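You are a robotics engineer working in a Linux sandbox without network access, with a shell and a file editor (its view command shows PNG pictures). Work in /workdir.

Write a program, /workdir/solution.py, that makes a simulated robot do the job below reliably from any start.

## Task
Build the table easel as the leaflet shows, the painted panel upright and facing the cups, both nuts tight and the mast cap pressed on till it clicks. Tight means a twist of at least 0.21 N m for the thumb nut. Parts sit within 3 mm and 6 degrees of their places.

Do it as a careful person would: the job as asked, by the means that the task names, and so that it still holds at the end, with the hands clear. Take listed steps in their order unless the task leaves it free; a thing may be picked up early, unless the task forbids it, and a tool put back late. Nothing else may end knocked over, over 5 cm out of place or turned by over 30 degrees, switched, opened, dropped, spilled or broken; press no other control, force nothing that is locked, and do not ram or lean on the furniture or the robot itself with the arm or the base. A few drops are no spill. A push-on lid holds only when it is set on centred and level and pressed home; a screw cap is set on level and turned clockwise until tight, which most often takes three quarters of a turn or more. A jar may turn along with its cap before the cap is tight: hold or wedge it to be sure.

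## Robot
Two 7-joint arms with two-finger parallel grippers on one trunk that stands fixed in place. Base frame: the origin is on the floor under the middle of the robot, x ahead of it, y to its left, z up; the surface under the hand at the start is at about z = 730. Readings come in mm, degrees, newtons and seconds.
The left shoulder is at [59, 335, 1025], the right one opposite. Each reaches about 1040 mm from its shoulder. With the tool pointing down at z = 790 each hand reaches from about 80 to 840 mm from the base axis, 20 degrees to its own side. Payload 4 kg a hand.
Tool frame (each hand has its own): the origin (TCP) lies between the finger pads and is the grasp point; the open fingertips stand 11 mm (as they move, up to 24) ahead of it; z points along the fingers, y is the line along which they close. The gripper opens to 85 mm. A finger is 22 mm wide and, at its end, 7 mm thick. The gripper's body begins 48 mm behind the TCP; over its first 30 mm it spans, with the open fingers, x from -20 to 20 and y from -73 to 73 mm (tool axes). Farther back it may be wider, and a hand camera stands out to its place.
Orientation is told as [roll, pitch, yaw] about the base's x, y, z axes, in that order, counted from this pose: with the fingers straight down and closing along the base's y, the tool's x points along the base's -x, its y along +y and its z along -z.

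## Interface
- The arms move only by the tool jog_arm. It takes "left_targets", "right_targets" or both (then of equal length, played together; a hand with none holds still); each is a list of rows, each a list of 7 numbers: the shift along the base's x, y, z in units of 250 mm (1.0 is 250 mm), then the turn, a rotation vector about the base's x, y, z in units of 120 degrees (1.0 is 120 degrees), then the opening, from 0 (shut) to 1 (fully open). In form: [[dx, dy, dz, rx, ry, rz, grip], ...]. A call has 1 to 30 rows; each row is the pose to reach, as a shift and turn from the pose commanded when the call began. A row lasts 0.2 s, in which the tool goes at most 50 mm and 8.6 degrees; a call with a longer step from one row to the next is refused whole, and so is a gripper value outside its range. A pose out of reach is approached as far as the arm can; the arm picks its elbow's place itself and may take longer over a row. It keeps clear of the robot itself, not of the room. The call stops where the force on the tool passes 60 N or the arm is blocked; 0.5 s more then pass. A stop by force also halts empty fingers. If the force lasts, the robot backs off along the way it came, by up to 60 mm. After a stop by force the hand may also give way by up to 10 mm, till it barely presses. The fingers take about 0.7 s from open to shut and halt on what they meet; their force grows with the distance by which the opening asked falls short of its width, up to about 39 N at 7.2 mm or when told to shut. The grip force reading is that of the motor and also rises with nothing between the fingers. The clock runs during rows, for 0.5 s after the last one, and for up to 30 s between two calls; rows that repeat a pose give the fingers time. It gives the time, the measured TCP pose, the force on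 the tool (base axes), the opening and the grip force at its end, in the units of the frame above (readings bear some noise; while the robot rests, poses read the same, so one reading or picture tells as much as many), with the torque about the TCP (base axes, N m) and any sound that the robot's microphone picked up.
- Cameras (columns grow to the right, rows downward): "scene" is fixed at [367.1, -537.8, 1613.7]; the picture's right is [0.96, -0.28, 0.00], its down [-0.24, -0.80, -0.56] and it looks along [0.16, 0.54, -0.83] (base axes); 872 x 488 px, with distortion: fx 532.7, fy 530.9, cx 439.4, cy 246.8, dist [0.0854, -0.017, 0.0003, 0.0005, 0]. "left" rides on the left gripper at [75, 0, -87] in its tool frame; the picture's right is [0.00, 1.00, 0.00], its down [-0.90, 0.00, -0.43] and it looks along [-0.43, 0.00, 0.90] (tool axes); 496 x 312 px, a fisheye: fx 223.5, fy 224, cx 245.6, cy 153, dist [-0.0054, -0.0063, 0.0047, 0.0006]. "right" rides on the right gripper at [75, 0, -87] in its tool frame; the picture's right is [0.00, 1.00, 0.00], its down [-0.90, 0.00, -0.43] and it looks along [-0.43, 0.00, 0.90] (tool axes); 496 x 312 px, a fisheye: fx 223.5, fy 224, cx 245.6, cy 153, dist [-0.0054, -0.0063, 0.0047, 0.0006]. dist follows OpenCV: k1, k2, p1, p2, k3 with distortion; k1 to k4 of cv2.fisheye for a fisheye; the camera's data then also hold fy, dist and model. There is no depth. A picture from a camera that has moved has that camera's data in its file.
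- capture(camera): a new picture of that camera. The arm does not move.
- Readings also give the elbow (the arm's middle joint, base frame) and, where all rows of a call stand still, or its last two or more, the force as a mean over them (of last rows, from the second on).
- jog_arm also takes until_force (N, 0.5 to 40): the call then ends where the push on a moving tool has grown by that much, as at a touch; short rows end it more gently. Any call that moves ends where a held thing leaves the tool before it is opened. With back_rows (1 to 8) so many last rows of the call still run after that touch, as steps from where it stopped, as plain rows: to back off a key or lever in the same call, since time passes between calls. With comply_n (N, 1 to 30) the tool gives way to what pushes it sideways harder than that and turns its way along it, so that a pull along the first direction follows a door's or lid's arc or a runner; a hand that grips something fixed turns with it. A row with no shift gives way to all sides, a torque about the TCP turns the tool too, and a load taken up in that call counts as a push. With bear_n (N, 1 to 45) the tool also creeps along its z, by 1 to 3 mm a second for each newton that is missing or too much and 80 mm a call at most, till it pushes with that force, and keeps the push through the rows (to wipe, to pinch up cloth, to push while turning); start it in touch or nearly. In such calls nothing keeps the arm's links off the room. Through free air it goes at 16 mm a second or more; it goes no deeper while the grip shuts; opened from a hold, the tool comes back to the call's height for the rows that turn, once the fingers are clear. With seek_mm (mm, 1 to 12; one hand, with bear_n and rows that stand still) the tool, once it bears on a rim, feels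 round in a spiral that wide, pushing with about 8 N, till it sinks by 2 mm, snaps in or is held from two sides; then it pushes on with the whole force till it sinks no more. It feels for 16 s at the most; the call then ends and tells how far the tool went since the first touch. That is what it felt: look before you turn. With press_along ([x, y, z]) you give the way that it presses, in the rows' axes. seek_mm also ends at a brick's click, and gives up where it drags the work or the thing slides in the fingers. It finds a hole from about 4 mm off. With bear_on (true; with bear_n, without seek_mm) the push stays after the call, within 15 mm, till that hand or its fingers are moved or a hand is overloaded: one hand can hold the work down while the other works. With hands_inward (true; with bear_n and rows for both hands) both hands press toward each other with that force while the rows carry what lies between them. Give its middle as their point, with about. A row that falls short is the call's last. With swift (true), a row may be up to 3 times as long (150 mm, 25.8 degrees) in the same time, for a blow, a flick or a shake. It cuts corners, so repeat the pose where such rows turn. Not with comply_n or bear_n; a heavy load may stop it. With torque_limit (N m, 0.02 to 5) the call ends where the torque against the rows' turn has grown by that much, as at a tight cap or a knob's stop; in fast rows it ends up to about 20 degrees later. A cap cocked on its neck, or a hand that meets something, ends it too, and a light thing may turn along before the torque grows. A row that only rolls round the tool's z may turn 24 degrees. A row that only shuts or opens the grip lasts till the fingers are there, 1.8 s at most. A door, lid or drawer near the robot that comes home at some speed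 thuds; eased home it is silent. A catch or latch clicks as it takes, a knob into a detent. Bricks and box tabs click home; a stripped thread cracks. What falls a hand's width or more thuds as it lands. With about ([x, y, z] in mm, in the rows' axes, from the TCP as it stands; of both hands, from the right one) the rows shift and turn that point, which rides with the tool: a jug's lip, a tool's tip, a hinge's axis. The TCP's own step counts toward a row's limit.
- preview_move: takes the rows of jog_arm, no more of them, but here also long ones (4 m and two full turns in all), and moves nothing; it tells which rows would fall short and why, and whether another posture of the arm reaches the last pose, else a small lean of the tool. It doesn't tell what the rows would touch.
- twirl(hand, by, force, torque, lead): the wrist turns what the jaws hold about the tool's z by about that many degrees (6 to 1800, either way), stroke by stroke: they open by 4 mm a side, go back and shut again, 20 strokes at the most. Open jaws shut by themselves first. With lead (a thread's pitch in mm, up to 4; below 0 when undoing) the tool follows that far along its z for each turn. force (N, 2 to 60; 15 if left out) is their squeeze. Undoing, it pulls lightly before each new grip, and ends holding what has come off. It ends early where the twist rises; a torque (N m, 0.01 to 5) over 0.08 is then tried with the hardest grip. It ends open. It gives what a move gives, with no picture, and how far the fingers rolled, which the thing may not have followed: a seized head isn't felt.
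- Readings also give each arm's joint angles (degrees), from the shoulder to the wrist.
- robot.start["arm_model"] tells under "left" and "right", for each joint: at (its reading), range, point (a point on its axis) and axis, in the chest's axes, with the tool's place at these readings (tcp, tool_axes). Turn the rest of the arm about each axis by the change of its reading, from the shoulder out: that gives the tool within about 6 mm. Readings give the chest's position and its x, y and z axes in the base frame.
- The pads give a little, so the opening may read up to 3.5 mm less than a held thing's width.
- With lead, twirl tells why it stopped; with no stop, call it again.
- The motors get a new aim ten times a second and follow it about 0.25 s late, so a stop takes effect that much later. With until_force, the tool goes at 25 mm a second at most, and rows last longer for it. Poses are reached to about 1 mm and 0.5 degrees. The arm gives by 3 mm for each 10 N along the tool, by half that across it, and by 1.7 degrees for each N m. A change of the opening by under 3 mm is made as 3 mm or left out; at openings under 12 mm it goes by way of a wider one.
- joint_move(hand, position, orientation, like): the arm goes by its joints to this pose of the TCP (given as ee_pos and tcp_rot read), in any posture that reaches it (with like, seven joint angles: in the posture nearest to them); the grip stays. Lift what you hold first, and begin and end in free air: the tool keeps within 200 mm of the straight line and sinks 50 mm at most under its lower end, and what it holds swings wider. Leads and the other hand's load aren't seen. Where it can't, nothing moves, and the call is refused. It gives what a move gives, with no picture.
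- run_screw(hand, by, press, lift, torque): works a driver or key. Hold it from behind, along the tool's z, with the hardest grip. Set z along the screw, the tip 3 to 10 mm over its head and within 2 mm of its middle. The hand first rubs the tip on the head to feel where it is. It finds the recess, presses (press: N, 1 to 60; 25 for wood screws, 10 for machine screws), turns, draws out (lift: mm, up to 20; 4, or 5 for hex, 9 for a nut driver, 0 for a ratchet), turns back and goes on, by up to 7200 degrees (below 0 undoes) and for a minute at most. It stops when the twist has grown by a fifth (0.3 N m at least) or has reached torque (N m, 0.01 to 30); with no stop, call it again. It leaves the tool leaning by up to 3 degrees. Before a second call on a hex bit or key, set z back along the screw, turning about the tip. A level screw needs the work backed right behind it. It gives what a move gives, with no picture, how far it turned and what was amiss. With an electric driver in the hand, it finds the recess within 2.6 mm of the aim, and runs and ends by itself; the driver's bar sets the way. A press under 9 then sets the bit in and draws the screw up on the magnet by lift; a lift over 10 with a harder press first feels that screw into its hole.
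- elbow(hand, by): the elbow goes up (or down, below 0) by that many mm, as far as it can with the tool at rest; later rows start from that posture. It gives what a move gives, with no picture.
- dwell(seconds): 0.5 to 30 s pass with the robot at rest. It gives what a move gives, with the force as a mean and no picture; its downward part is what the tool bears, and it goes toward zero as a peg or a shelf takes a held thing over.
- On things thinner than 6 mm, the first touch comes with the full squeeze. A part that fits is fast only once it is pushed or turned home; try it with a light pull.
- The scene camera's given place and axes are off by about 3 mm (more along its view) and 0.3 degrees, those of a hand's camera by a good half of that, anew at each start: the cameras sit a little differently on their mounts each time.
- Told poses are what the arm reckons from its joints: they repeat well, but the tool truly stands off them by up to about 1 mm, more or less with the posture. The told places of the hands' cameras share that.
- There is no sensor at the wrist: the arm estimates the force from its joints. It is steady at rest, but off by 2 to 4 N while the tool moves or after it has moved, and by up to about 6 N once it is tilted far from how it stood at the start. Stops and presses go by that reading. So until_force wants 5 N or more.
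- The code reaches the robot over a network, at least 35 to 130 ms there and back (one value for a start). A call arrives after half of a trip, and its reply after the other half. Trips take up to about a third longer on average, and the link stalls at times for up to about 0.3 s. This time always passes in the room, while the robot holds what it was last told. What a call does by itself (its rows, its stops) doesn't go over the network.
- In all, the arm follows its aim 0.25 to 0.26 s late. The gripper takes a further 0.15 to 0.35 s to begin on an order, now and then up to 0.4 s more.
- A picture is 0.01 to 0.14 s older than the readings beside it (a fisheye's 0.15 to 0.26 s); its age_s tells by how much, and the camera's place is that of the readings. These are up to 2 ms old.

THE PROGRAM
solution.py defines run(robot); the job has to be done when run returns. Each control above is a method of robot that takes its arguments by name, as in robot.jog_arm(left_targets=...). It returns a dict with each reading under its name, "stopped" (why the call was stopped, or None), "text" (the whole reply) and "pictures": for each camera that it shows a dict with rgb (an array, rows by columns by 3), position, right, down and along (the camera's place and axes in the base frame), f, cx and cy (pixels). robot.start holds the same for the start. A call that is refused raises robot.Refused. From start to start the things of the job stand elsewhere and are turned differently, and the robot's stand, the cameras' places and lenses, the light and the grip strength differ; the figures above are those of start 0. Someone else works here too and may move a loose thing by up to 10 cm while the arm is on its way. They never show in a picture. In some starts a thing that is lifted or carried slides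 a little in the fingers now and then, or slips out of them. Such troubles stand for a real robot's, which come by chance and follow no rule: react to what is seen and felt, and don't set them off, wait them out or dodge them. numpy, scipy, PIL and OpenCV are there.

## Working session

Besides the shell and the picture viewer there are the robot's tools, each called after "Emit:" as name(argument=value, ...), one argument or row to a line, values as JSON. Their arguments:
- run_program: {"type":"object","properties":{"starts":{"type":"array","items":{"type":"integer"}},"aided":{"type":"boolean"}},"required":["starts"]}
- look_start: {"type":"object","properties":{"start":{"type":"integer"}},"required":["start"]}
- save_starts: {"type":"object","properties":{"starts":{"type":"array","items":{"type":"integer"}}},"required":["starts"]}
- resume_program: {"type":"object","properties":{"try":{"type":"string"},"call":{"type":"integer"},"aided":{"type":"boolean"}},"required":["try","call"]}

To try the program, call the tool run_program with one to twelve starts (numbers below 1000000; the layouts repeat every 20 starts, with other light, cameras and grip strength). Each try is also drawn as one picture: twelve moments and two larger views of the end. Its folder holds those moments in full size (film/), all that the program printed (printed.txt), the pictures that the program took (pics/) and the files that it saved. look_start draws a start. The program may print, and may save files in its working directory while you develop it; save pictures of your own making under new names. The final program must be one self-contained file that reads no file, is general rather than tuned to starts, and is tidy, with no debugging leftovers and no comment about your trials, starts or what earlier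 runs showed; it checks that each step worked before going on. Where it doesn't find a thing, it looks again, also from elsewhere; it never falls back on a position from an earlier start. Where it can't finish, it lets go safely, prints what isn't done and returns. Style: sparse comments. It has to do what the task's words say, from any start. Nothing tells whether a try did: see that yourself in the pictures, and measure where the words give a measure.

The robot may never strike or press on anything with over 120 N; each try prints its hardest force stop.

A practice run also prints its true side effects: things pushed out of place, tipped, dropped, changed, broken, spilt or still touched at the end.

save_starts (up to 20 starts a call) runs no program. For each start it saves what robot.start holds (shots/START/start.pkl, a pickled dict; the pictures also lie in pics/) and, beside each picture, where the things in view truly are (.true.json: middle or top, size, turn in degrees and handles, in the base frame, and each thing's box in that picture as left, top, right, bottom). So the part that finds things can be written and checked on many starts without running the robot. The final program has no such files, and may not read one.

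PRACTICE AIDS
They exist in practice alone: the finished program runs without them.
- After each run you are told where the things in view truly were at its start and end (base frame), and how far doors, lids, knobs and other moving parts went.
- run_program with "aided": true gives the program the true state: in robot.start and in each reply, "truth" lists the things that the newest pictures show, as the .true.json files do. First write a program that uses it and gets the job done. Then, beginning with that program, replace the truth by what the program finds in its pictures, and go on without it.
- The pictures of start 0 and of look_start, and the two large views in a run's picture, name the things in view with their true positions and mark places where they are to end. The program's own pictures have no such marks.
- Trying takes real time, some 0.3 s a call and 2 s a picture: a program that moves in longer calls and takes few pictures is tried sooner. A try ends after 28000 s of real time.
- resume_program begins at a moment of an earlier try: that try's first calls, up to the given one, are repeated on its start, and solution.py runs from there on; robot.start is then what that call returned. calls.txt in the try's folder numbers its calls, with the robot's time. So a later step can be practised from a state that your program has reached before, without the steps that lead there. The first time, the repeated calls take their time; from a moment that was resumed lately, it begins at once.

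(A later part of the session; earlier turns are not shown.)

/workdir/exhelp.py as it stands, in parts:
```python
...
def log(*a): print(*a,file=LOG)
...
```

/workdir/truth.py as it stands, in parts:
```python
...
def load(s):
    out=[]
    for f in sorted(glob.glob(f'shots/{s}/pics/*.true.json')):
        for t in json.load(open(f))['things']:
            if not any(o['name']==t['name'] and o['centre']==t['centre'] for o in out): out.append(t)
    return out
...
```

Emit:
run_program(
  starts=[6,12,5],
  aided=true,
)

```text
start 6: the program ran to its end; ended at 124 s after 80 calls; force stops 1, the hardest at 74 N; side effects: easel cup0 is still touched; picture: runs/010_start6/film.png
truly, at the start (base frame, mm): easel upright middle [502.0, 240.0, 752.0], turned -90.0 degrees; thick washer middle [365.0, -135.0, 752.0], turned -90.0 degrees; white water cup middle [459.0, -304.0, 759.0], turned -84.0 degrees; easel upright middle [502.0, 296.0, 752.0], turned -90.0 degrees; thick washer middle [365.0, -185.0, 752.0], turned -90.0 degrees; white water cup middle [551.0, -315.0, 759.0], turned -45.0 degrees; dark peg middle [453.0, -125.0, 750.0], turned -90.0 degrees; dark peg middle [453.0, -177.0, 750.0], turned -90.0 degrees; dark peg middle [437.0, -229.0, 750.0], turned -90.0 degrees; grooved ledge middle [375.0, 55.0, 757.0], turned -90.0 degrees; easel cross rail middle [490.0, 360.0, 753.0], turned 0.0 degrees; short mast middle [412.0, 427.0, 749.0], turned -90.0 degrees; painted panel middle [598.0, -245.0, 817.0], turned -90.0 degrees; panel clamp middle [373.0, 497.0, 743.0], turned -25.0 degrees; thumb nut middle [390.0, -273.0, 749.0], turned -95.0 degrees; thumb nut middle [352.0, -227.0, 749.0], turned -13.0 degrees
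truly, at the end (base frame, mm): easel upright middle [555.0, 129.0, 850.0], turned -80.0 degrees; thick washer middle [365.0, -135.0, 752.0], turned -90.0 degrees; white water cup middle [486.0, 18.0, 831.0], turned -84.0 degrees; easel upright middle [523.0, 306.0, 850.0], turned -80.0 degrees; thick washer middle [365.0, -185.0, 752.0], turned -90.0 degrees; white water cup middle [551.0, -315.0, 759.0], turned -45.0 degrees; dark peg middle [515.0, 305.0, 799.0], turned -80.0 degrees; dark peg middle [552.0, 128.0, 799.0], turned -78.0 degrees; dark peg middle [437.0, -229.0, 750.0], turned -91.0 degrees; grooved ledge middle [532.0, 216.0, 818.0], turned -80.0 degrees; easel cross rail middle [490.0, 360.0, 753.0], turned 0.0 degrees; short mast middle [412.0, 427.0, 749.0], turned -90.0 degrees; painted panel middle [633.0, 27.0, 744.0], turned -101.0 degrees; panel clamp middle [373.0, 497.0, 743.0], turned -25.0 degrees; thumb nut middle [390.0, -273.0, 749.0], turned -95.0 degrees; thumb nut middle [352.0, -227.0, 749.0], turned -13.0 degrees

start 12: the program ran to its end; ended at 139 s after 63 calls; force stops 0; side effects: none; picture: runs/010_start12/film.png
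truly, at the start (base frame, mm): easel upright middle [502.0, 240.0, 752.0], turned -90.0 degrees; thick washer middle [365.0, -135.0, 752.0], turned -90.0 degrees; white water cup middle [480.0, -338.0, 759.0], turned 59.0 degrees; easel upright middle [502.0, 296.0, 752.0], turned -90.0 degrees; thick washer middle [365.0, -185.0, 752.0], turned -90.0 degrees; white water cup middle [654.0, -212.0, 759.0], turned -149.0 degrees; dark peg middle [453.0, -125.0, 750.0], turned -90.0 degrees; dark peg middle [453.0, -177.0, 750.0], turned -90.0 degrees; dark peg middle [437.0, -229.0, 750.0], turned -90.0 degrees; grooved ledge middle [325.0, 79.0, 757.0], turned 80.0 degrees; easel cross rail middle [490.0, 360.0, 753.0], turned 0.0 degrees; short mast middle [412.0, 427.0, 749.0], turned -90.0 degrees; painted panel middle [599.0, -245.0, 817.0], turned -90.0 degrees; panel clamp middle [518.0, 427.0, 753.0], turned -90.0 degrees; thumb nut middle [418.0, -52.0, 749.0], turned -5.0 degrees; thumb nut middle [501.0, -234.0, 749.0], turned 148.0 degrees
truly, at the end (base frame, mm): easel upright middle [557.0, -39.0, 851.0], turned -90.0 degrees; thick washer middle [553.0, -43.0, 950.0], turned -35.0 degrees; white water cup middle [480.0, -338.0, 759.0], turned 59.0 degrees; easel upright middle [560.0, 143.0, 850.0], turned -90.0 degrees; thick washer middle [365.0, -185.0, 752.0], turned -90.0 degrees; white water cup middle [654.0, -212.0, 759.0], turned -149.0 degrees; dark peg middle [453.0, -125.0, 750.0], turned -89.0 degrees; dark peg middle [453.0, -177.0, 750.0], turned -89.0 degrees; dark peg middle [437.0, -229.0, 750.0], turned -91.0 degrees; grooved ledge middle [325.0, 79.0, 757.0], turned 80.0 degrees; easel cross rail middle [557.0, 47.0, 950.0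], turned 88.0 degrees; short mast middle [412.0, 427.0, 749.0], turned -90.0 degrees; painted panel middle [597.0, -245.0, 817.0], turned -90.0 degrees; panel clamp middle [518.0, 427.0, 753.0], turned -90.0 degrees; thumb nut middle [418.0, -52.0, 749.0], turned -5.0 degrees; thumb nut middle [597.0, -36.0, 782.0], turned -65.0 degrees

start 5: the program ran to its end; ended at 101 s after 72 calls; force stops 0; side effects: none; picture: runs/010_start5/film.png
truly, at the start (base frame, mm): easel upright middle [502.0, 240.0, 752.0], turned -90.0 degrees; thick washer middle [365.0, -135.0, 752.0], turned -90.0 degrees; white water cup middle [490.0, -325.0, 759.0], turned -26.0 degrees; easel upright middle [502.0, 296.0, 752.0], turned -90.0 degrees; thick washer middle [365.0, -185.0, 752.0], turned -90.0 degrees; white water cup middle [547.0, -257.0, 759.0], turned 149.0 degrees; dark peg middle [453.0, -125.0, 750.0], turned -90.0 degrees; dark peg middle [453.0, -177.0, 750.0], turned -90.0 degrees; dark peg middle [437.0, -229.0, 750.0], turned -90.0 degrees; grooved ledge middle [375.0, 55.0, 757.0], turned -90.0 degrees; easel cross rail middle [623.0, 451.0, 753.0], turned -47.0 degrees; short mast middle [412.0, 427.0, 749.0], turned -90.0 degrees; painted panel middle [598.0, -245.0, 817.0], turned -90.0 degrees; panel clamp middle [472.0, 484.0, 749.0], turned -79.0 degrees; thumb nut middle [314.0, -119.0, 740.0], turned 74.0 degrees; thumb nut middle [413.0, -353.0, 749.0], turned 153.0 degrees
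truly, at the end (base frame, mm): easel upright middle [561.0, -35.0, 850.0], turned -90.0 degrees; thick washer middle [365.0, -135.0, 752.0], turned -90.0 degrees; white water cup middle [490.0, -325.0, 759.0], turned -26.0 degrees; easel upright middle [561.0, 145.0, 850.0], turned -90.0 degrees; thick washer middle [365.0, -185.0, 752.0], turned -90.0 degrees; white water cup middle [547.0, -257.0, 759.0], turned 149.0 degrees; dark peg middle [453.0, -125.0, 750.0], turned -90.0 degrees; dark peg middle [453.0, -177.0, 750.0], turned -90.0 degrees; dark peg middle [437.0, -229.0, 750.0], turned -90.0 degrees; grooved ledge middle [375.0, 55.0, 757.0], turned -90.0 degrees; easel cross rail middle [562.0, 55.0, 925.0], turned -90.0 degrees; short mast middle [562.0, 55.0, 958.0], turned -90.0 degrees; painted panel middle [597.0, -245.0, 817.0], turned -90.0 degrees; panel clamp middle [472.0, 484.0, 749.0], turned -79.0 degrees; thumb nut middle [314.0, -119.0, 740.0], turned 73.0 degrees; thumb nut middle [413.0, -353.0, 749.0], turned 153.0 degrees
```

```bash
cd /workdir; cat > showall.sh <<'E'
for d in runs/$1*; do echo $d; grep -v '^pic' $d/log.txt | sed "s/, /,/g; s/\.0\b//g; s/easel //g; s/'//g" | cut -c1-${2:-300}; done
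E
chmod +x showall.sh; ./showall.sh 010 400
```

```text
runs/010_start12
in t 13.8 [542.1,-34.8,868.5] [-0.1,-50.2,0.3] F [-0.2,-0.3,8.4] M [0.04,0.24,0.31] op 20 20.5
in t 33.1 [542,145.8,868] [0.1,-50.1,-0.1] F [0.5,-0.8,8.1] M [-0.12,0.31,0.38] op 20 20.5
   [(upright,[560,-35,850],-90,0),(upright,[560,145,850],-90,0)]
rail t 43.5 [490.2,359.4,768.1] [0.1,-0.1,-0.2] F [1.6,-0.1,2.2] M [0.07,0.06,0.1] op 25.9 20.1
STOP ow 7 (left hand): the force on the tool changed by as much
in t 51.8 [560,54.3,967.8] [0,-0.1,89.5] F [0.5,0.1,2] M [-0.19,-0.1,0.05] op 25.9 21.2
   [(upright,[560,-36,850],-90,1),(upright,[560,146,850],-90,0),(cross rail,[560,52,953],90,6)]
   [(upright,[560,-36,850],-90,1),(upright,[560,145,850],-90,0),(cross rail,[560,51,952],90,6)]
STOP ow 3 (right hand): the force on the tool changed by as muc
in t 67.3 [559.7,-33.5,979.3] [-0.1,-0.3,-0.2] F [-0.1,-0.4,0.4] M [0.08,0.02,0] op 21.9 20.8
   [(thick washer,[560,-35,955],-90,5),(thick washer,[365,-185,752],-90,0)]
nut t 76.6 [501.7,-233.5,766.3] [-0.1,0,-90] F [1,-0.7,-1.2] M [0.17,0.19,0.17] op 28.1 21.2
   [(thumb nut,[418,-52,749],-5,0),(thumb nut,[560,-35,967],148,0)]
STOP ow 3 (right hand): the force on the tool changed by as muc
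in t 82.2 [559.4,-34.8,981] [-0.2,0.1,-90] F [-1.6,0,-0.8] M [-0.09,-0.22,0.08] op 28.1 21.1
   [(thumb nut,[418,-52,749],-5,0),(thumb nut,[560,-35,963],148,0)]
twirl t 104.5 [559.3,-34.3,980.3] [0.2,0,90.2] F [-0.8,0.3,0.4] M [-0.02,-0.09,0.23] op 42.1 0 fingers rolled: 360 strokes: 3
None
   [(upright,[560,-38,850],-90,2),(upright,[560,143,850],-90,1),(thumb nut,[418,-52,749],-5,0),(thumb nut,[560,-32,961],152,20)]
twirl t 138.2 [560,-35.3,978.9] [-0.3,0.2,-139.9] F [0.1,-0.7,0.9] M [-0.04,0.02,0.17] op 0 15.1 heard: thud fingers rolled: 230 strokes: 2
the grip shut on nothing
   [(upright,[557,-39,851],-90,3),(upright,[560,143,850],-90,1),(thumb nut,[418,-52,749],-5,0),(thumb nut,[597,-36,782],-65,90)]
   [(upright,[557,-39,851],-90,3),(upright,[560,143,850],-90,1),(thumb nut,[418,-52,749],-5,0),(thumb nut,[597,-36,782],-65,90)]
runs/010_start5
STOP ow 5 (left hand): the force on the tool changed by as much
in t 13.6 [542.8,-35.2,886.9] [0,-50.2,0.2] F [-1.5,2.9,-0.9] M [-0.35,-0.12,-0.61] op 20.1 38.7
in t 30 [541.8,145.3,868.9] [0.3,-50.1,-0.5] F [-4.6,4.6,8.4] M [-0.31,0.02,-0.46] op 20.1 39.1
   [(upright,[560,-35,850],-90,0),(upright,[560,145,850],-90,0)]
rail t 41.8 [622,451.2,767.7] [-0.1,0.3,133.1] F [-1.2,2.7,-1.2] M [-0.63,-0.34,-0.11] op 26 38.8
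in t 49.8 [560.9,55.1,939.5] [-0.1,0.1,89.8] F [-1.5,1.1,3.6] M [-0.5,-0.01,0.05] op 26 38.8
   [(upright,[560,-35,850],-90,0),(upright,[561,145,850],-90,0),(cross rail,[561,55,925],-91,0)]
   [(upright,[560,-35,850],-90,0),(upright,[560,145,850],-90,0),(cross rail,[561,55,925],-90,0)]
mast t 59.5 [435.6,427,770.2] [-0.3,30.1,0.1] F [-1.5,0.7,-2.4] M [-0.2,0.01,0.01] op 22 38.6
   [(short mast,[561,55,984],-90,0)]
in t 68.9 [540.1,55.2,982.2] [-0.6,-60.3,0.5] F [-1.8,4.4,7.4] M [-0.38,0.18,-0.45] op 22 38.5
   [(short mast,[561,55,958],-90,0)]
   [(short mast,[561,55,958],-90,0)]
cap [348.92199172 354.20516203 755.        ] [269 115   9  11  99]
cap t 80.2 [349,354.3,773.9] [0,0.2,0] F [-2.9,0.1,2.4] M [-0.35,-0.29,0.03] op 21.7 39.1
STOP ow 6 (left hand): the force on the tool changed by as much
in t 88.6 [560.1,54.4,1024.1] [-0.1,-0.1,0] F [-1.4,1.4,-0.7] M [-0.26,-0.16,0.03] op 21.7 38.7 heard: snap
None [heard]
STOP ow 4 (left hand): the force on the tool changed by as much
in t 89.9 [559.6,54.6,1023.8] [-0.4,-0.4,0.1] F [-1.2,0.7,0.9] M [-0.09,-0.17,-0.01] op 21.7 39.2
None [heard]
STOP ow 4 (left hand): the force on the tool changed by as much
in t 91.2 [560.1,54.5,1023.9] [-0.3,0.1,0] F [-3.7,0.6,0.6] M [-0.19,-0.51,-0.07] op 21.7 39.3
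None [heard]
STOP ow 13 (left hand): the force on the tool changed by as muc
press t 98.2 [560,54.2,1037.5] [0.1,0,0] F [-3.3,-0.2,0.9] M [-0.03,-0.36,-0.28] op 7.1 0.1
press t 99.2 [560,54.8,1036.7] [0,-0.4,0] F [-3.1,1.4,13.4] M [-0.08,-0.29,-0.27] op 7.1 0.8
press t 100.1 [559.6,54.4,1036.4] [-0.1,-0.9,0.1] F [-1.9,3.4,24.6] M [-0.15,-0.17,-0.29] op 8.1 1.9
runs/010_start6
in t 16.5 [542.3,-35.2,868.3] [0,-49.9,0.1] F [-3.1,1,4.4] M [0.1,-0.16,-0.14] op 20 38.3
in t 34 [542.4,145.1,868.3] [0,-50.2,-0.1] F [-2.1,0.4,3.5] M [-0.02,-0.52,-0.16] op 20 39
   [(upright,[560,-35,850],-90,0),(upright,[560,145,850],-90,0)]
in t 52.3 [530,144.6,820.4] [-0.2,-24.9,0.1] F [-1.6,-0.7,-2.7] M [-0.07,0.04,0.18] op 15.7 38.6
in t 69 [529.4,-35.1,820.4] [-0.1,-25.1,-0.1] F [-2.9,-0.3,-0.9] M [-0.27,-0.05,0.05] op 16 38.8
ledge t 82 [374.6,77.5,765.1] [0.3,-0.2,89.8] F [-0.2,-1,-0.3] M [0.04,-0.19,-0.1] op 49.9 38.6
   [(upright,[560,-35,850],-91,0),(upright,[560,145,850],-90,0),(grooved ledge,[552,55,934],-90,0)]
STOP ow 4 (left hand): the force on the tool changed by as much
in t 88.4 [552.9,76.6,936.6] [0.2,0.1,89.9] F [0.2,-0.8,-1] M [-0.08,0.01,-0.1] op 49.9 38.4
   [(upright,[560,-35,850],-91,0),(upright,[560,145,850],-90,0),(grooved ledge,[553,54,929],-90,0)]
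STOP ow 3 (left hand): the force on the tool passed its limit a
SHORT of [553.  77. 840.] [561.7  73.1 894.3]
low t 89.9 [561.7,73.1,894.3] [-2.2,0.9,90.2] F [-1.1,0,-2.3] M [-0.14,-0.13,-0.04] op 59.2 28 stops so far: 1,the hardest at 74 N
STOP ow 4 (left hand): the force on the tool changed by as much
in t 91.3 [560.9,73.9,890.4] [-2.5,1.1,90.2] F [-1,0.1,-0.1] M [-0.09,-0.22,-0.09] op 59.2 28 stops so far: 1,the hardest at 74 N
   [(upright,[561,-35,850],-90,1),(upright,[564,147,851],-90,3),(dark peg,[560,147,800],-91,88),(dark peg,[558,-34,800],-91,89),(dark peg,[437,-229,750],-90,90),(grooved ledge,[561,59,920],-90,6)]
   [(upright,[560,-34,850],-90,0),(upright,[562,148,850],-89,2),(dark peg,[559,147,800],-90,89),(dark peg,[558,-34,800],-91,90),(dark peg,[437,-229,750],-90,90),(grooved ledge,[557,60,919],-89,5)]
panel t 103.9 [600.3,-275.4,892.5] [-0.1,-0.1,-90] F [1.4,-0.7,-0.4] M [-0.23,0,0.09] op 4 35 stops so far: 1,the hardest at 74 N
   [(painted panel,[601,-245,817],-90,0),(panel clamp,[373,497,743],-25,25)]
   [(painted panel,[600,-245,912],-90,0),(panel clamp,[373,497,743],-25,25)]
   [(painted panel,[540,50,921],-90,4),(panel clamp,[373,497,743],-25,25)]
STOP ow 9 (right hand): the force on the tool changed by as muc
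in t 110.3 [540.3,22.9,969.9] [0,-0.3,-90.4] F [-0.2,-4.1,-0.6] M [-0.23,-0.05,0] op 4 34.8 stops so far: 1,the hardest at 74 N
   [(grooved ledge,[528,225,922],-80,11),(painted panel,[541,49,892],-90,4),(panel clamp,[373,497,743],-25,25)]
   [(grooved ledge,[532,216,818],-80,1),(painted panel,[633,27,744],-101,90),(panel clamp,[373,497,743],-25,25)]
cup t 119.5 [458.4,-304.2,778.1] [0.1,0.3,0.2] F [-0.1,0.6,-0.6] M [-0.28,-0.14,0.06] op 37.6 39 stops so far: 1,the hardest at 74 N
   [(white water cup,[486,18,831],-84,15),(white water cup,[551,-315,759],-45,0)]
```

```bash
cd /workdir && ls && cat base.py kin.py exhelp.py
```

```text
base.py
ex1.py
exhelp.py
kin.py
mont.py
pics
rect.py
runs
shots
show.sh
showall.sh
solution.py
start0
tmp
truth.py
import numpy as np, cv2, pickle, time
from scipy.spatial.transform import Rotation as Rot
R0 = np.diag([-1., 1., -1.])
def rpy2R(r): return Rot.from_euler('xyz', r, degrees=True).as_matrix() @ R0
def R2rpy(R): return Rot.from_matrix(R @ R0).as_euler('xyz', degrees=True)
def project(c, P):
    P = np.asarray(P, float)
    d = P - c['position']
    x, y, z = d @ np.array(c['right']), d @ np.array(c['down']), d @ np.array(c['along'])
    k = c['dist']
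    if c['model'] == 'fisheye':
        r = np.hypot(x, y) + 1e-12
        t = np.arctan2(r, z); t2 = t*t
        s = t*(1+t2*(k[0]+t2*(k[1]+t2*(k[2]+t2*k[3]))))/r
        u, v = x*s, y*s
    else:
        x, y = x/z, y/z; r2 = x*x+y*y
        s = 1+r2*(k[0]+r2*(k[1]+r2*k[4]))
        u = x*s+2*k[2]*x*y+k[3]*(r2+2*x*x); v = y*s+k[2]*(r2+2*y*y)+2*k[3]*x*y
    return np.stack([c['f']*u+c['cx'], c['fy']*v+c['cy']], -1)
def rays(c, uv):
    uv = np.asarray(uv, float)
    u, v = (uv[...,0]-c['cx'])/c['f'], (uv[...,1]-c['cy'])/c['fy']
    k = c['dist']
    if c['model'] == 'fisheye':
        rd = np.hypot(u, v)+1e-12; t = rd.copy()
        for _ in range(8):
            t2 = t*t
            t = rd/(1+t2*(k[0]+t2*(k[1]+t2*(k[2]+t2*k[3]))))
        x, y, z = u/rd*np.sin(t), v/rd*np.sin(t), np.cos(t)
    else:
        x, y = u.copy(), v.copy()
        for _ in range(10):
            r2 = x*x+y*y; s = 1+r2*(k[0]+r2*(k[1]+r2*k[4]))
            x, y = (u-2*k[2]*x*y-k[3]*(r2+2*x*x))/s, (v-k[2]*(r2+2*y*y)-2*k[3]*x*y)/s
        z = np.ones_like(x)
    d = x[...,None]*np.array(c['right'])+y[...,None]*np.array(c['down'])+z[...,None]*np.array(c['along'])
    return d/np.linalg.norm(d, axis=-1, keepdims=True)
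def onplane(c, uv, z):
    d = rays(c, uv); p = np.array(c['position'])
    return p + d*((z-p[2])/d[...,2])[...,None]
def tri(obs):
    A = np.zeros((3,3)); b = np.zeros(3)
    for c, uv in obs:
        d = rays(c, uv); M = np.eye(3)-np.outer(d,d); A += M; b += M@np.array(c['position'])
    return np.linalg.solve(A,b)
class Chain:
    def __init__(s, start, h):
        m = start['arm_model'][h]
        s.at = np.radians(m['at']); s.lo, s.hi = np.radians(np.array(m['range']).T)
        s.pt = np.array(m['point'], float) + start['chest position']
        s.ax = np.array(m['axis'], float); s.ax /= np.linalg.norm(s.ax, axis=1, keepdims=True)
        s.tcp = np.array(m['tcp']) + start['chest position']
        s.R = np.array(m['tool_axes'], float).T
        s.K = [np.array([[0,-a[2],a[1]],[a[2],0,-a[0]],[-a[1],a[0],0]]) for a in s.ax]
        s.K2 = [k@k for k in s.K]
    def fk(s, q):
        R = np.eye(3); t = np.zeros(3); P = []; A = []
        for i in range(7):
            P.append(R@s.pt[i]+t); A.append(R@s.ax[i])
            d = q[i]-s.at[i]
            R = R@(np.eye(3)+np.sin(d)*s.K[i]+(1-np.cos(d))*s.K2[i])
            t = P[-1]-R@s.pt[i]
        return R@s.tcp+t, R@s.R, np.array(P), np.array(A)
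LOG=open('log.txt','w',buffering=1)
def log(*a): print(*a,file=LOG)
def Ry(a): return Rot.from_euler('y',a,degrees=True).as_matrix()
def Rx(a): return Rot.from_euler('x',a,degrees=True).as_matrix()
def Rz(a): return Rot.from_euler('z',a,degrees=True).as_matrix()
class Bot:
    def __init__(s, robot):
        s.r = robot; s.last = dict(robot.start); s.pics=[]
        s.grip = {h:(0.0 if s.last[h+'_grasp_force']>5 else min(1,s.last[h+'_opening']/85)) for h in ('left','right')}
        s.cmd={h:s.pose(h) for h in ('left','right')}
    def upd(s, o):
        s.last.update(o); return o
    def pose(s, h):
        return np.array(s.last[h+'_ee_pos']), rpy2R(s.last[h+'_tcp_rot'])
    def sync(s,h): s.cmd[h]=s.pose(h)
    def rel(s,h,d,n=1,rv=(0,0,0),hold=0,**kw):
        rows=[[float(x) for x in list(np.array(d)*(i+1)/n/250)+list(np.array(rv)*(i+1)/n/120)+[s.grip[h]]] for i in range(n)]
        o=s.upd(s.r.jog_arm(**{h+'_targets': rows+rows[-1:]*hold}, **kw))
        p,R=s.cmd[h]; s.cmd[h]=(p+d,Rot.from_rotvec(np.array(rv,float),degrees=True).as_matrix()@R)
        if o['stopped'] or 'out of reach' in o['text'] or 'bear_n' in kw or 'comply_n' in kw or 'about' in kw: s.sync(h)
        if o['stopped']: log('STOP',o['stopped'][12:70])
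        elif not kw and np.linalg.norm(d)>20:
            e=s.pose(h)[0]-s.cmd[h][0]; r=Rot.from_matrix(s.pose(h)[1]@s.cmd[h][1].T).magnitude()
            if np.linalg.norm(e)>1.3 or r>0.007: s.sync(h)
        return o
    def move(s, h, p=None, R=None, g=None, step=45, **kw):
        p0, Rc = s.cmd[h]
        p = p0 if p is None else np.array(p, float); R = Rc if R is None else R
        if g is not None: s.grip[h] = g/85
        rv = Rot.from_matrix(R@Rc.T).as_rotvec(degrees=True); d = p-p0
        n = int(max(1, np.ceil(np.linalg.norm(d)/step), np.ceil(np.linalg.norm(rv)/8)))
        o=s.rel(h,d,n,rv,**kw)
        if np.linalg.norm(s.pose(h)[0]-p)>4 and not kw: log('SHORT of %s'%p,s.pose(h)[0])
        return o
    def cap(s, cam):
        o = s.upd(s.r.capture(camera=cam)); c = dict(o['pictures'][cam]); 
        c['hands']={h:(*s.pose(h),s.last[h+'_opening']) for h in ('left','right')}; c['cam']=cam; c['truth']=o.get('truth')
        s.pics.append(c); log('pic',len(s.pics)-1); return c
    def say(s, tag, h):
        o=s.last; ex=[l[:160] for l in o['text'].split('\n') if not l.startswith(('left_','right_','chest','t:','left joints','right joints','stopped'))]
        log(tag,'t',o['t'],o[h+'_ee_pos'],o[h+'_tcp_rot'],'F',o[h+'_ft_force'],'M',o[h+'_moment'],'op',o[h+'_opening'],o[h+'_grasp_force'],*ex)
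    def jaw(s,h,w):
        s.grip[h]=w/85; return s.rel(h,[0,0,0],1,hold=1)
    def truth(s,*names):
        log('  ',[(t['name'],t['centre'],t['yaw'],t['tilt']) for t in s.last.get('truth',[]) if any(n in t['name'] for n in names)])
    def save(s): pickle.dump(s.pics, open('pics.pkl','wb'))
```

```bash
cd /workdir && cat ex1.py rect.py truth.py mont.py show.sh showall.sh; ls runs
```

```text
def push(b,h,d,f=12,tag='in'):
    n=int(np.ceil(np.linalg.norm(d)/4)); b.rel(h,np.array(d,float),n,until_force=f); b.say(tag,h)
def to(b,h,p,f=12,tag='in'): push(b,h,np.array(p)-b.cmd[h][0],f,tag)
def uprights(b,O):
    h='left'
    for y0,y1 in [(240,-35),(296,145)]:
        R=rpy2R([0,40,0])
        b.move(h,O+[570,y0,850],R,g=36)
        b.move(h,O+[570,y0,770.0],R)
        b.jaw(h,0)
        b.move(h,O+[570,y0,900],R)
        R=rpy2R([0,-50,0])
        b.move(h,O+[592,y1,930],R)
        b.move(h,O+[592,y1,892],R)
        to(b,h,O+[592,y1,865])
        b.jaw(h,40)
        b.rel(h,np.array([-60,0,55]),2)
        b.move(h,O+[500,y1+100,1000],rpy2R([0,-20,0]))
    b.truth('upright')
def run(robot):
    b = Bot(robot); T=robot.start['truth']
    get=lambda n:[t for t in T if n in t['name']]
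    O=np.array(min(get('upright'),key=lambda t:t['centre'][1])['centre'])-[552,240,752]
    rail=get('rail')[0]; mode='C' if abs(rail['yaw'])>20 else ('B' if get('clamp')[0]['tilt']<1 else 'A')
    b.move('right', [450,-300,1050],R0)
    uprights(b,O); R9=Rz(90)@R0
    if mode=='A':
        b.move('left',[450,350,1050],R0)
        h='right'
        for y0,y1 in [(-125,145),(-177,-35)]:
            R=Ry(-25)@R0; off=np.array([-21,0,19.5]); P=O+[495,y0,750]+off
            b.move(h,P+[0,0,60],R,g=34); b.move(h,P,R); b.jaw(h,0); b.move(h,P+[0,0,70],R)
            Q=O+[600,y1,800]+off
            b.move(h,Q+[-34,0,0],R); to(b,h,Q+[1,0,0],6)
            b.jaw(h,30); b.rel(h,np.array([-30,0,50]),2); b.move(h,[450,-100,900])
        b.move(h,[450,-300,1050],R0)
        h='left'; R=R9
        b.move(h,O+[425,77,860],R,g=70); b.move(h,O+[425,77,765]); b.jaw(h,0); b.say('ledge',h); b.cap(h)
        b.move(h,O+[425,77,990]); b.move(h,O+[603,77,990]); b.cap(h)
        b.move(h,O+[603,77,942]); b.cap(h); b.truth('ledge','upright')
        to(b,h,O+[603,77,925],7); b.cap(h); b.truth('ledge','upright')
        if not b.last['stopped']:
            b.move(h,O+[603,77,840]); b.say('low',h); to(b,h,O+[603,77,826],7)
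        b.cap(h); b.truth('ledge','upright','peg')
        b.jaw(h,66); b.rel(h,np.array([0,0,170]),4); b.cap(h); b.truth('ledge','upright','peg')
        b.move(h,[450,350,1050],R0)
        h='right'; R=Rz(-90)@R0; P=np.array(get('panel')[0]['centre'])
        b.move(h,P+[0,-30,170],R,g=30); b.cap(h); b.move(h,P+[3,-30,75]); b.jaw(h,0); b.say('panel',h); b.cap(h); b.truth('panel')
        b.move(h,P+[3,-30,170]); b.cap(h); b.truth('panel')
        b.move(h,O+[589,25,1000]); b.cap(h); b.truth('panel')
        pz=[t for t in b.last['truth'] if 'panel' in t['name'] and 'clamp' not in t['name']][0]
        to(b,h,O+[589,25,965],6); b.cap(h); b.truth('panel','ledge')
        b.jaw(h,30); b.rel(h,np.array([0,0,60]),2); b.cap(h); b.truth('panel','ledge')
        c=get('cup')[0]['centre']
        b.move(h,[c[0],c[1],900],R0,g=55); b.move(h,[c[0],c[1],778]); b.jaw(h,0); b.say('cup',h)
        b.move(h,[c[0],c[1],850]); b.move(h,O+[530,19,850],Ry(-15)@R0) ; b.cap(h); b.truth('cup')
    else:
        h='left'; P=np.array(rail['centre'])
        b.move(h,P+[0,0,100],Rz(rail['yaw']%180)@R0,g=42); b.move(h,P+[0,0,15]); b.jaw(h,0); b.say('rail',h)
        b.move(h,P+[0,0,247]); b.move(h,O+[610,55,1000],R9); b.move(h,O+[610,55,984]); b.cap(h)
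        to(b,h,O+[610,55,936],7); b.cap(h); b.truth('rail','upright')
        b.jaw(h,42); b.rel(h,np.array([0,0,80]),2); b.cap(h); b.truth('rail','upright')
        if mode=='B':
            b.move(h,[450,350,1050],R0); h='right'
            b.move(h,O+[415,-135,850],R0,g=38); b.move(h,O+[415,-135,773]); b.jaw(h,0)
            b.move(h,O+[450,-135,1000]); b.move(h,O+[610,-35,1000]); b.move(h,O+[610,-35,982]); b.cap(h)
            to(b,h,O+[610,-35,960],5); b.jaw(h,38); b.rel(h,np.array([0,0,50]),2); b.cap(h); b.truth('washer')
            P=np.array(min(get('nut'),key=lambda t:t['centre'][1])['centre'])
            b.move(h,P+[0,0,250]);b.move(h,P+[0,0,100],Rz(-90)@R0,g=44); b.move(h,P+[0,0,18]); b.jaw(h,0); b.say('nut',h); b.cap(h)
            b.move(h,P+[0,0,250]); b.move(h,O+[610,-35,1000]); b.move(h,O+[610,-35,984]); b.cap(h); b.truth('nut')
            to(b,h,O+[610,-35,965],5); b.cap(h); b.truth('nut')
            for i in range(4):
                o=b.upd(robot.twirl(hand=h,by=[360,1080,1800,1800][i],force=20,torque=0.3,lead=1.0)); b.say('twirl',h); log(o['stopped']); b.cap(h); b.truth('nut','upright')
                if o['stopped']: break
            b.sync(h); b.grip[h]=0.5; b.rel(h,np.array([0,0,60]),2); b.cap(h); b.truth('nut','upright')
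        else:
            R=rpy2R([0,30,0])
            b.move(h,O+[485,427,850],R,g=38); b.move(h,O+[485,427,769.5]); b.jaw(h,0); b.say('mast',h); b.cap(h)
            b.move(h,O+[485,427,1000]); R=rpy2R([0,-60,0])
            b.move(h,O+[589.5,55,1040],R); b.move(h,O+[589.5,55,1008]); b.cap(h); b.truth('mast')
            to(b,h,O+[589.5,55,978],10); b.cap(h); b.truth('mast')
            b.jaw(h,40); b.rel(h,np.array([-60,0,55]),2); b.cap(h); b.truth('mast')
            b.move(h,[400,330,1000],Ry(20)@R0,g=40); b.move(h,[400,330,850]); c=b.cap(h)
            im=c['rgb'].astype(int); m=((im[...,0]<130)&(im[...,0]>im[...,2]+22)&(im[...,0]>1.35*im[...,1])).astype(np.uint8); m[190:]=0
            m=cv2.morphologyEx(m,cv2.MORPH_OPEN,np.ones((9,9))); n,l,st,ce=cv2.connectedComponentsWithStats(m)
            k=min(range(1,n),key=lambda k:np.hypot(*(ce[k]-[246,140]))); P=onplane(c,ce[k],755); log('cap',P,st[k])
            b.move(h,P+[0,0,60],R0); b.cap(h); b.move(h,P+[0,0,17]); b.jaw(h,0); b.say('cap',h); b.cap(h)
            b.move(h,P+[0,0,300]); b.move(h,O+[610,55,1060]); b.move(h,O+[610,55,1036]); b.cap(h)
            for f in (6,10,10): to(b,h,O+[610,55,1010],f); log(b.last.get('sound'),[k for k in b.last if 'sound' in k or 'hear' in k])
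            b.cap(h); b.jaw(h,40); b.rel(h,np.array([0,0,50]),2); b.jaw(h,8); b.cap(h)
            for f in (15,15,15): push(b,h,[0,0,-50 if b.cmd[h][0][2]>1055 else -8],f,'press')
            b.rel(h,np.array([-50,0,40]),2); b.cap(h)
    b.cap('scene'); b.save()
from base import *
def rect(c,z,x0,x1,y0,y1,s=5,grid=10):
    # picture: columns = x, rows = -y
    xs=np.arange(x0,x1,1/s); ys=np.arange(y1,y0,-1/s)
    X,Y=np.meshgrid(xs,ys)
    m=project(c,np.stack([X,Y,np.full_like(X,z)],-1)).astype(np.float32)
    im=cv2.remap(c['rgb'],m[...,0],m[...,1],cv2.INTER_CUBIC)
    if grid:
        for x in range(int(np.ceil(x0/grid))*grid,int(x1),grid):
            u=int((x-x0)*s); cv2.line(im,(u,0),(u,8),(255,0,0),1)
            if x%(2*grid)==0: cv2.putText(im,str(x),(u-12,20),0,0.38,(255,0,0),1)
            for y in range(int(np.ceil(y0/grid))*grid,int(y1),grid): cv2.circle(im,(u,int((y1-y)*s)),1,(0,0,255),-1)
        for y in range(int(np.ceil(y0/grid))*grid,int(y1),grid):
            v=int((y1-y)*s); cv2.putText(im,str(y),(2,v+4),0,0.38,(255,0,0),1)
    return im
def stack(rows,out):
    rs=[]
    for r in rows:
        h=max(i.shape[0] for i in r); rs.append(np.hstack([np.pad(i,((0,h-i.shape[0]),(0,4),(0,0))) for i in r]))
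    w=max(r.shape[1] for r in rs)
    cv2.imwrite(out,np.vstack([np.pad(r,((0,4),(0,w-r.shape[1]),(0,0))) for r in rs])[...,::-1])
import json,glob
def load(s):
    out=[]
    for f in sorted(glob.glob(f'shots/{s}/pics/*.true.json')):
        for t in json.load(open(f))['things']:
            if not any(o['name']==t['name'] and o['centre']==t['centre'] for o in out): out.append(t)
    return out
if __name__=='__main__':
    import collections
    by=collections.defaultdict(list)
    for s in range(20):
        for t in load(s): by[t['name']].append((s,t))
    for n,l in by.items():
        print(n,l[0][1]['size'], set(k for _,t in l for k in t)-{'name','centre','size','yaw','tilt','foot_top_z','box'})
        print('; '.join(f"{s}:{[int(x) for x in t['centre']]} y{int(t['yaw'])} t{t['tilt']}".replace(', ',',') for s,t in l))
import sys,pickle,cv2,numpy as np
def mont(ims,out='tmp/a.png',cols=2,s=1.7):
    ims=[cv2.resize(i,None,fx=s,fy=s,interpolation=cv2.INTER_CUBIC) for i in ims]
    while len(ims)%cols: ims.append(ims[0]*0)
    a=np.vstack([np.hstack(ims[i:i+cols]) for i in range(0,len(ims),cols)])
    cv2.imwrite(out,a[...,::-1])
if __name__=='__main__':
    p=pickle.load(open(sys.argv[1],'rb'))
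    mont([p[int(i)]['rgb'][:240] for i in sys.argv[3:]],sys.argv[2])
#!/bin/bash
d=$(ls -d runs/* | tail -1); echo $d; sed 's/, /,/g' $d/log.txt | cut -c1-${2:-260}  | tail -${1:-200}
for d in runs/$1*; do echo $d; grep -v '^pic' $d/log.txt | sed "s/, /,/g; s/\.0\b//g; s/easel //g; s/'//g" | cut -c1-${2:-300}; done
002_start1
003_start1
004_start1
005_start1
006_start1
007_start2
007_start3
007_start5
007_start6
008_start1
009_start1
009_start15
010_start12
010_start5
010_start6
```

View /workdir/start0/pics/000_scene.png

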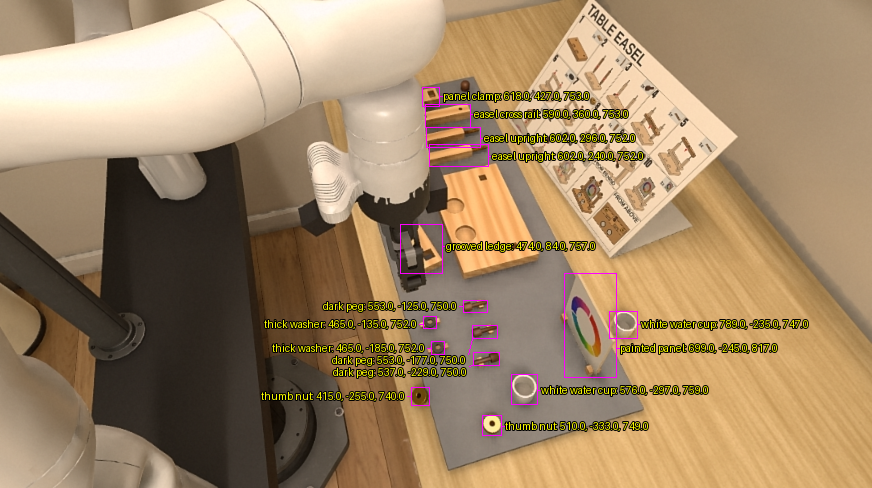

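```bash
cd /workdir && ls tmp | head -80; ls runs/010_start5 runs/010_start5/film; python -c "
import pickle
for r in ['004_start1','006_start1','008_start1','009_start1','010_start5','010_start6','010_start12']:
    p=pickle.load(open(f'runs/{r}/pics.pkl','rb'))
    print(r,len(p),p[0].keys())
"
```

```text
a.png
b.png
c.png
l0.png
l1.png
l2.png
sc0.png
sc12.png
sc16.png
sc4.png
sc8.png
runs/010_start5:
calls.txt
film
film.png
log.txt
pics
pics.pkl
printed.txt
solution.py

runs/010_start5/film:
00_0s.png
01_12s.png
02_18s.png
03_30s.png
04_40s.png
05_52s.png
06_57s.png
07_69s.png
08_82s.png
09_95s.png
10_100s.png
11_101s.png
004_start1 29 dict_keys(['position', 'right', 'down', 'along', 'f', 'cx', 'cy', 'fy', 'dist', 'model', 'age_s', 'rgb'])
006_start1 13 dict_keys(['position', 'right', 'down', 'along', 'f', 'cx', 'cy', 'fy', 'dist', 'model', 'age_s', 'rgb'])
008_start1 20 dict_keys(['position', 'right', 'down', 'along', 'f', 'cx', 'cy', 'fy', 'dist', 'model', 'age_s', 'rgb', 'hands', 'cam', 'truth'])
009_start1 19 dict_keys(['position', 'right', 'down', 'along', 'f', 'cx', 'cy', 'fy', 'dist', 'model', 'age_s', 'rgb', 'hands', 'cam', 'truth'])
010_start5 15 dict_keys(['position', 'right', 'down', 'along', 'f', 'cx', 'cy', 'fy', 'dist', 'model', 'age_s', 'rgb', 'hands', 'cam', 'truth'])
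010_start6 14 dict_keys(['position', 'right', 'down', 'along', 'f', 'cx', 'cy', 'fy', 'dist', 'model', 'age_s', 'rgb', 'hands', 'cam', 'truth'])
010_start12 12 dict_keys(['position', 'right', 'down', 'along', 'f', 'cx', 'cy', 'fy', 'dist', 'model', 'age_s', 'rgb', 'hands', 'cam', 'truth'])
```

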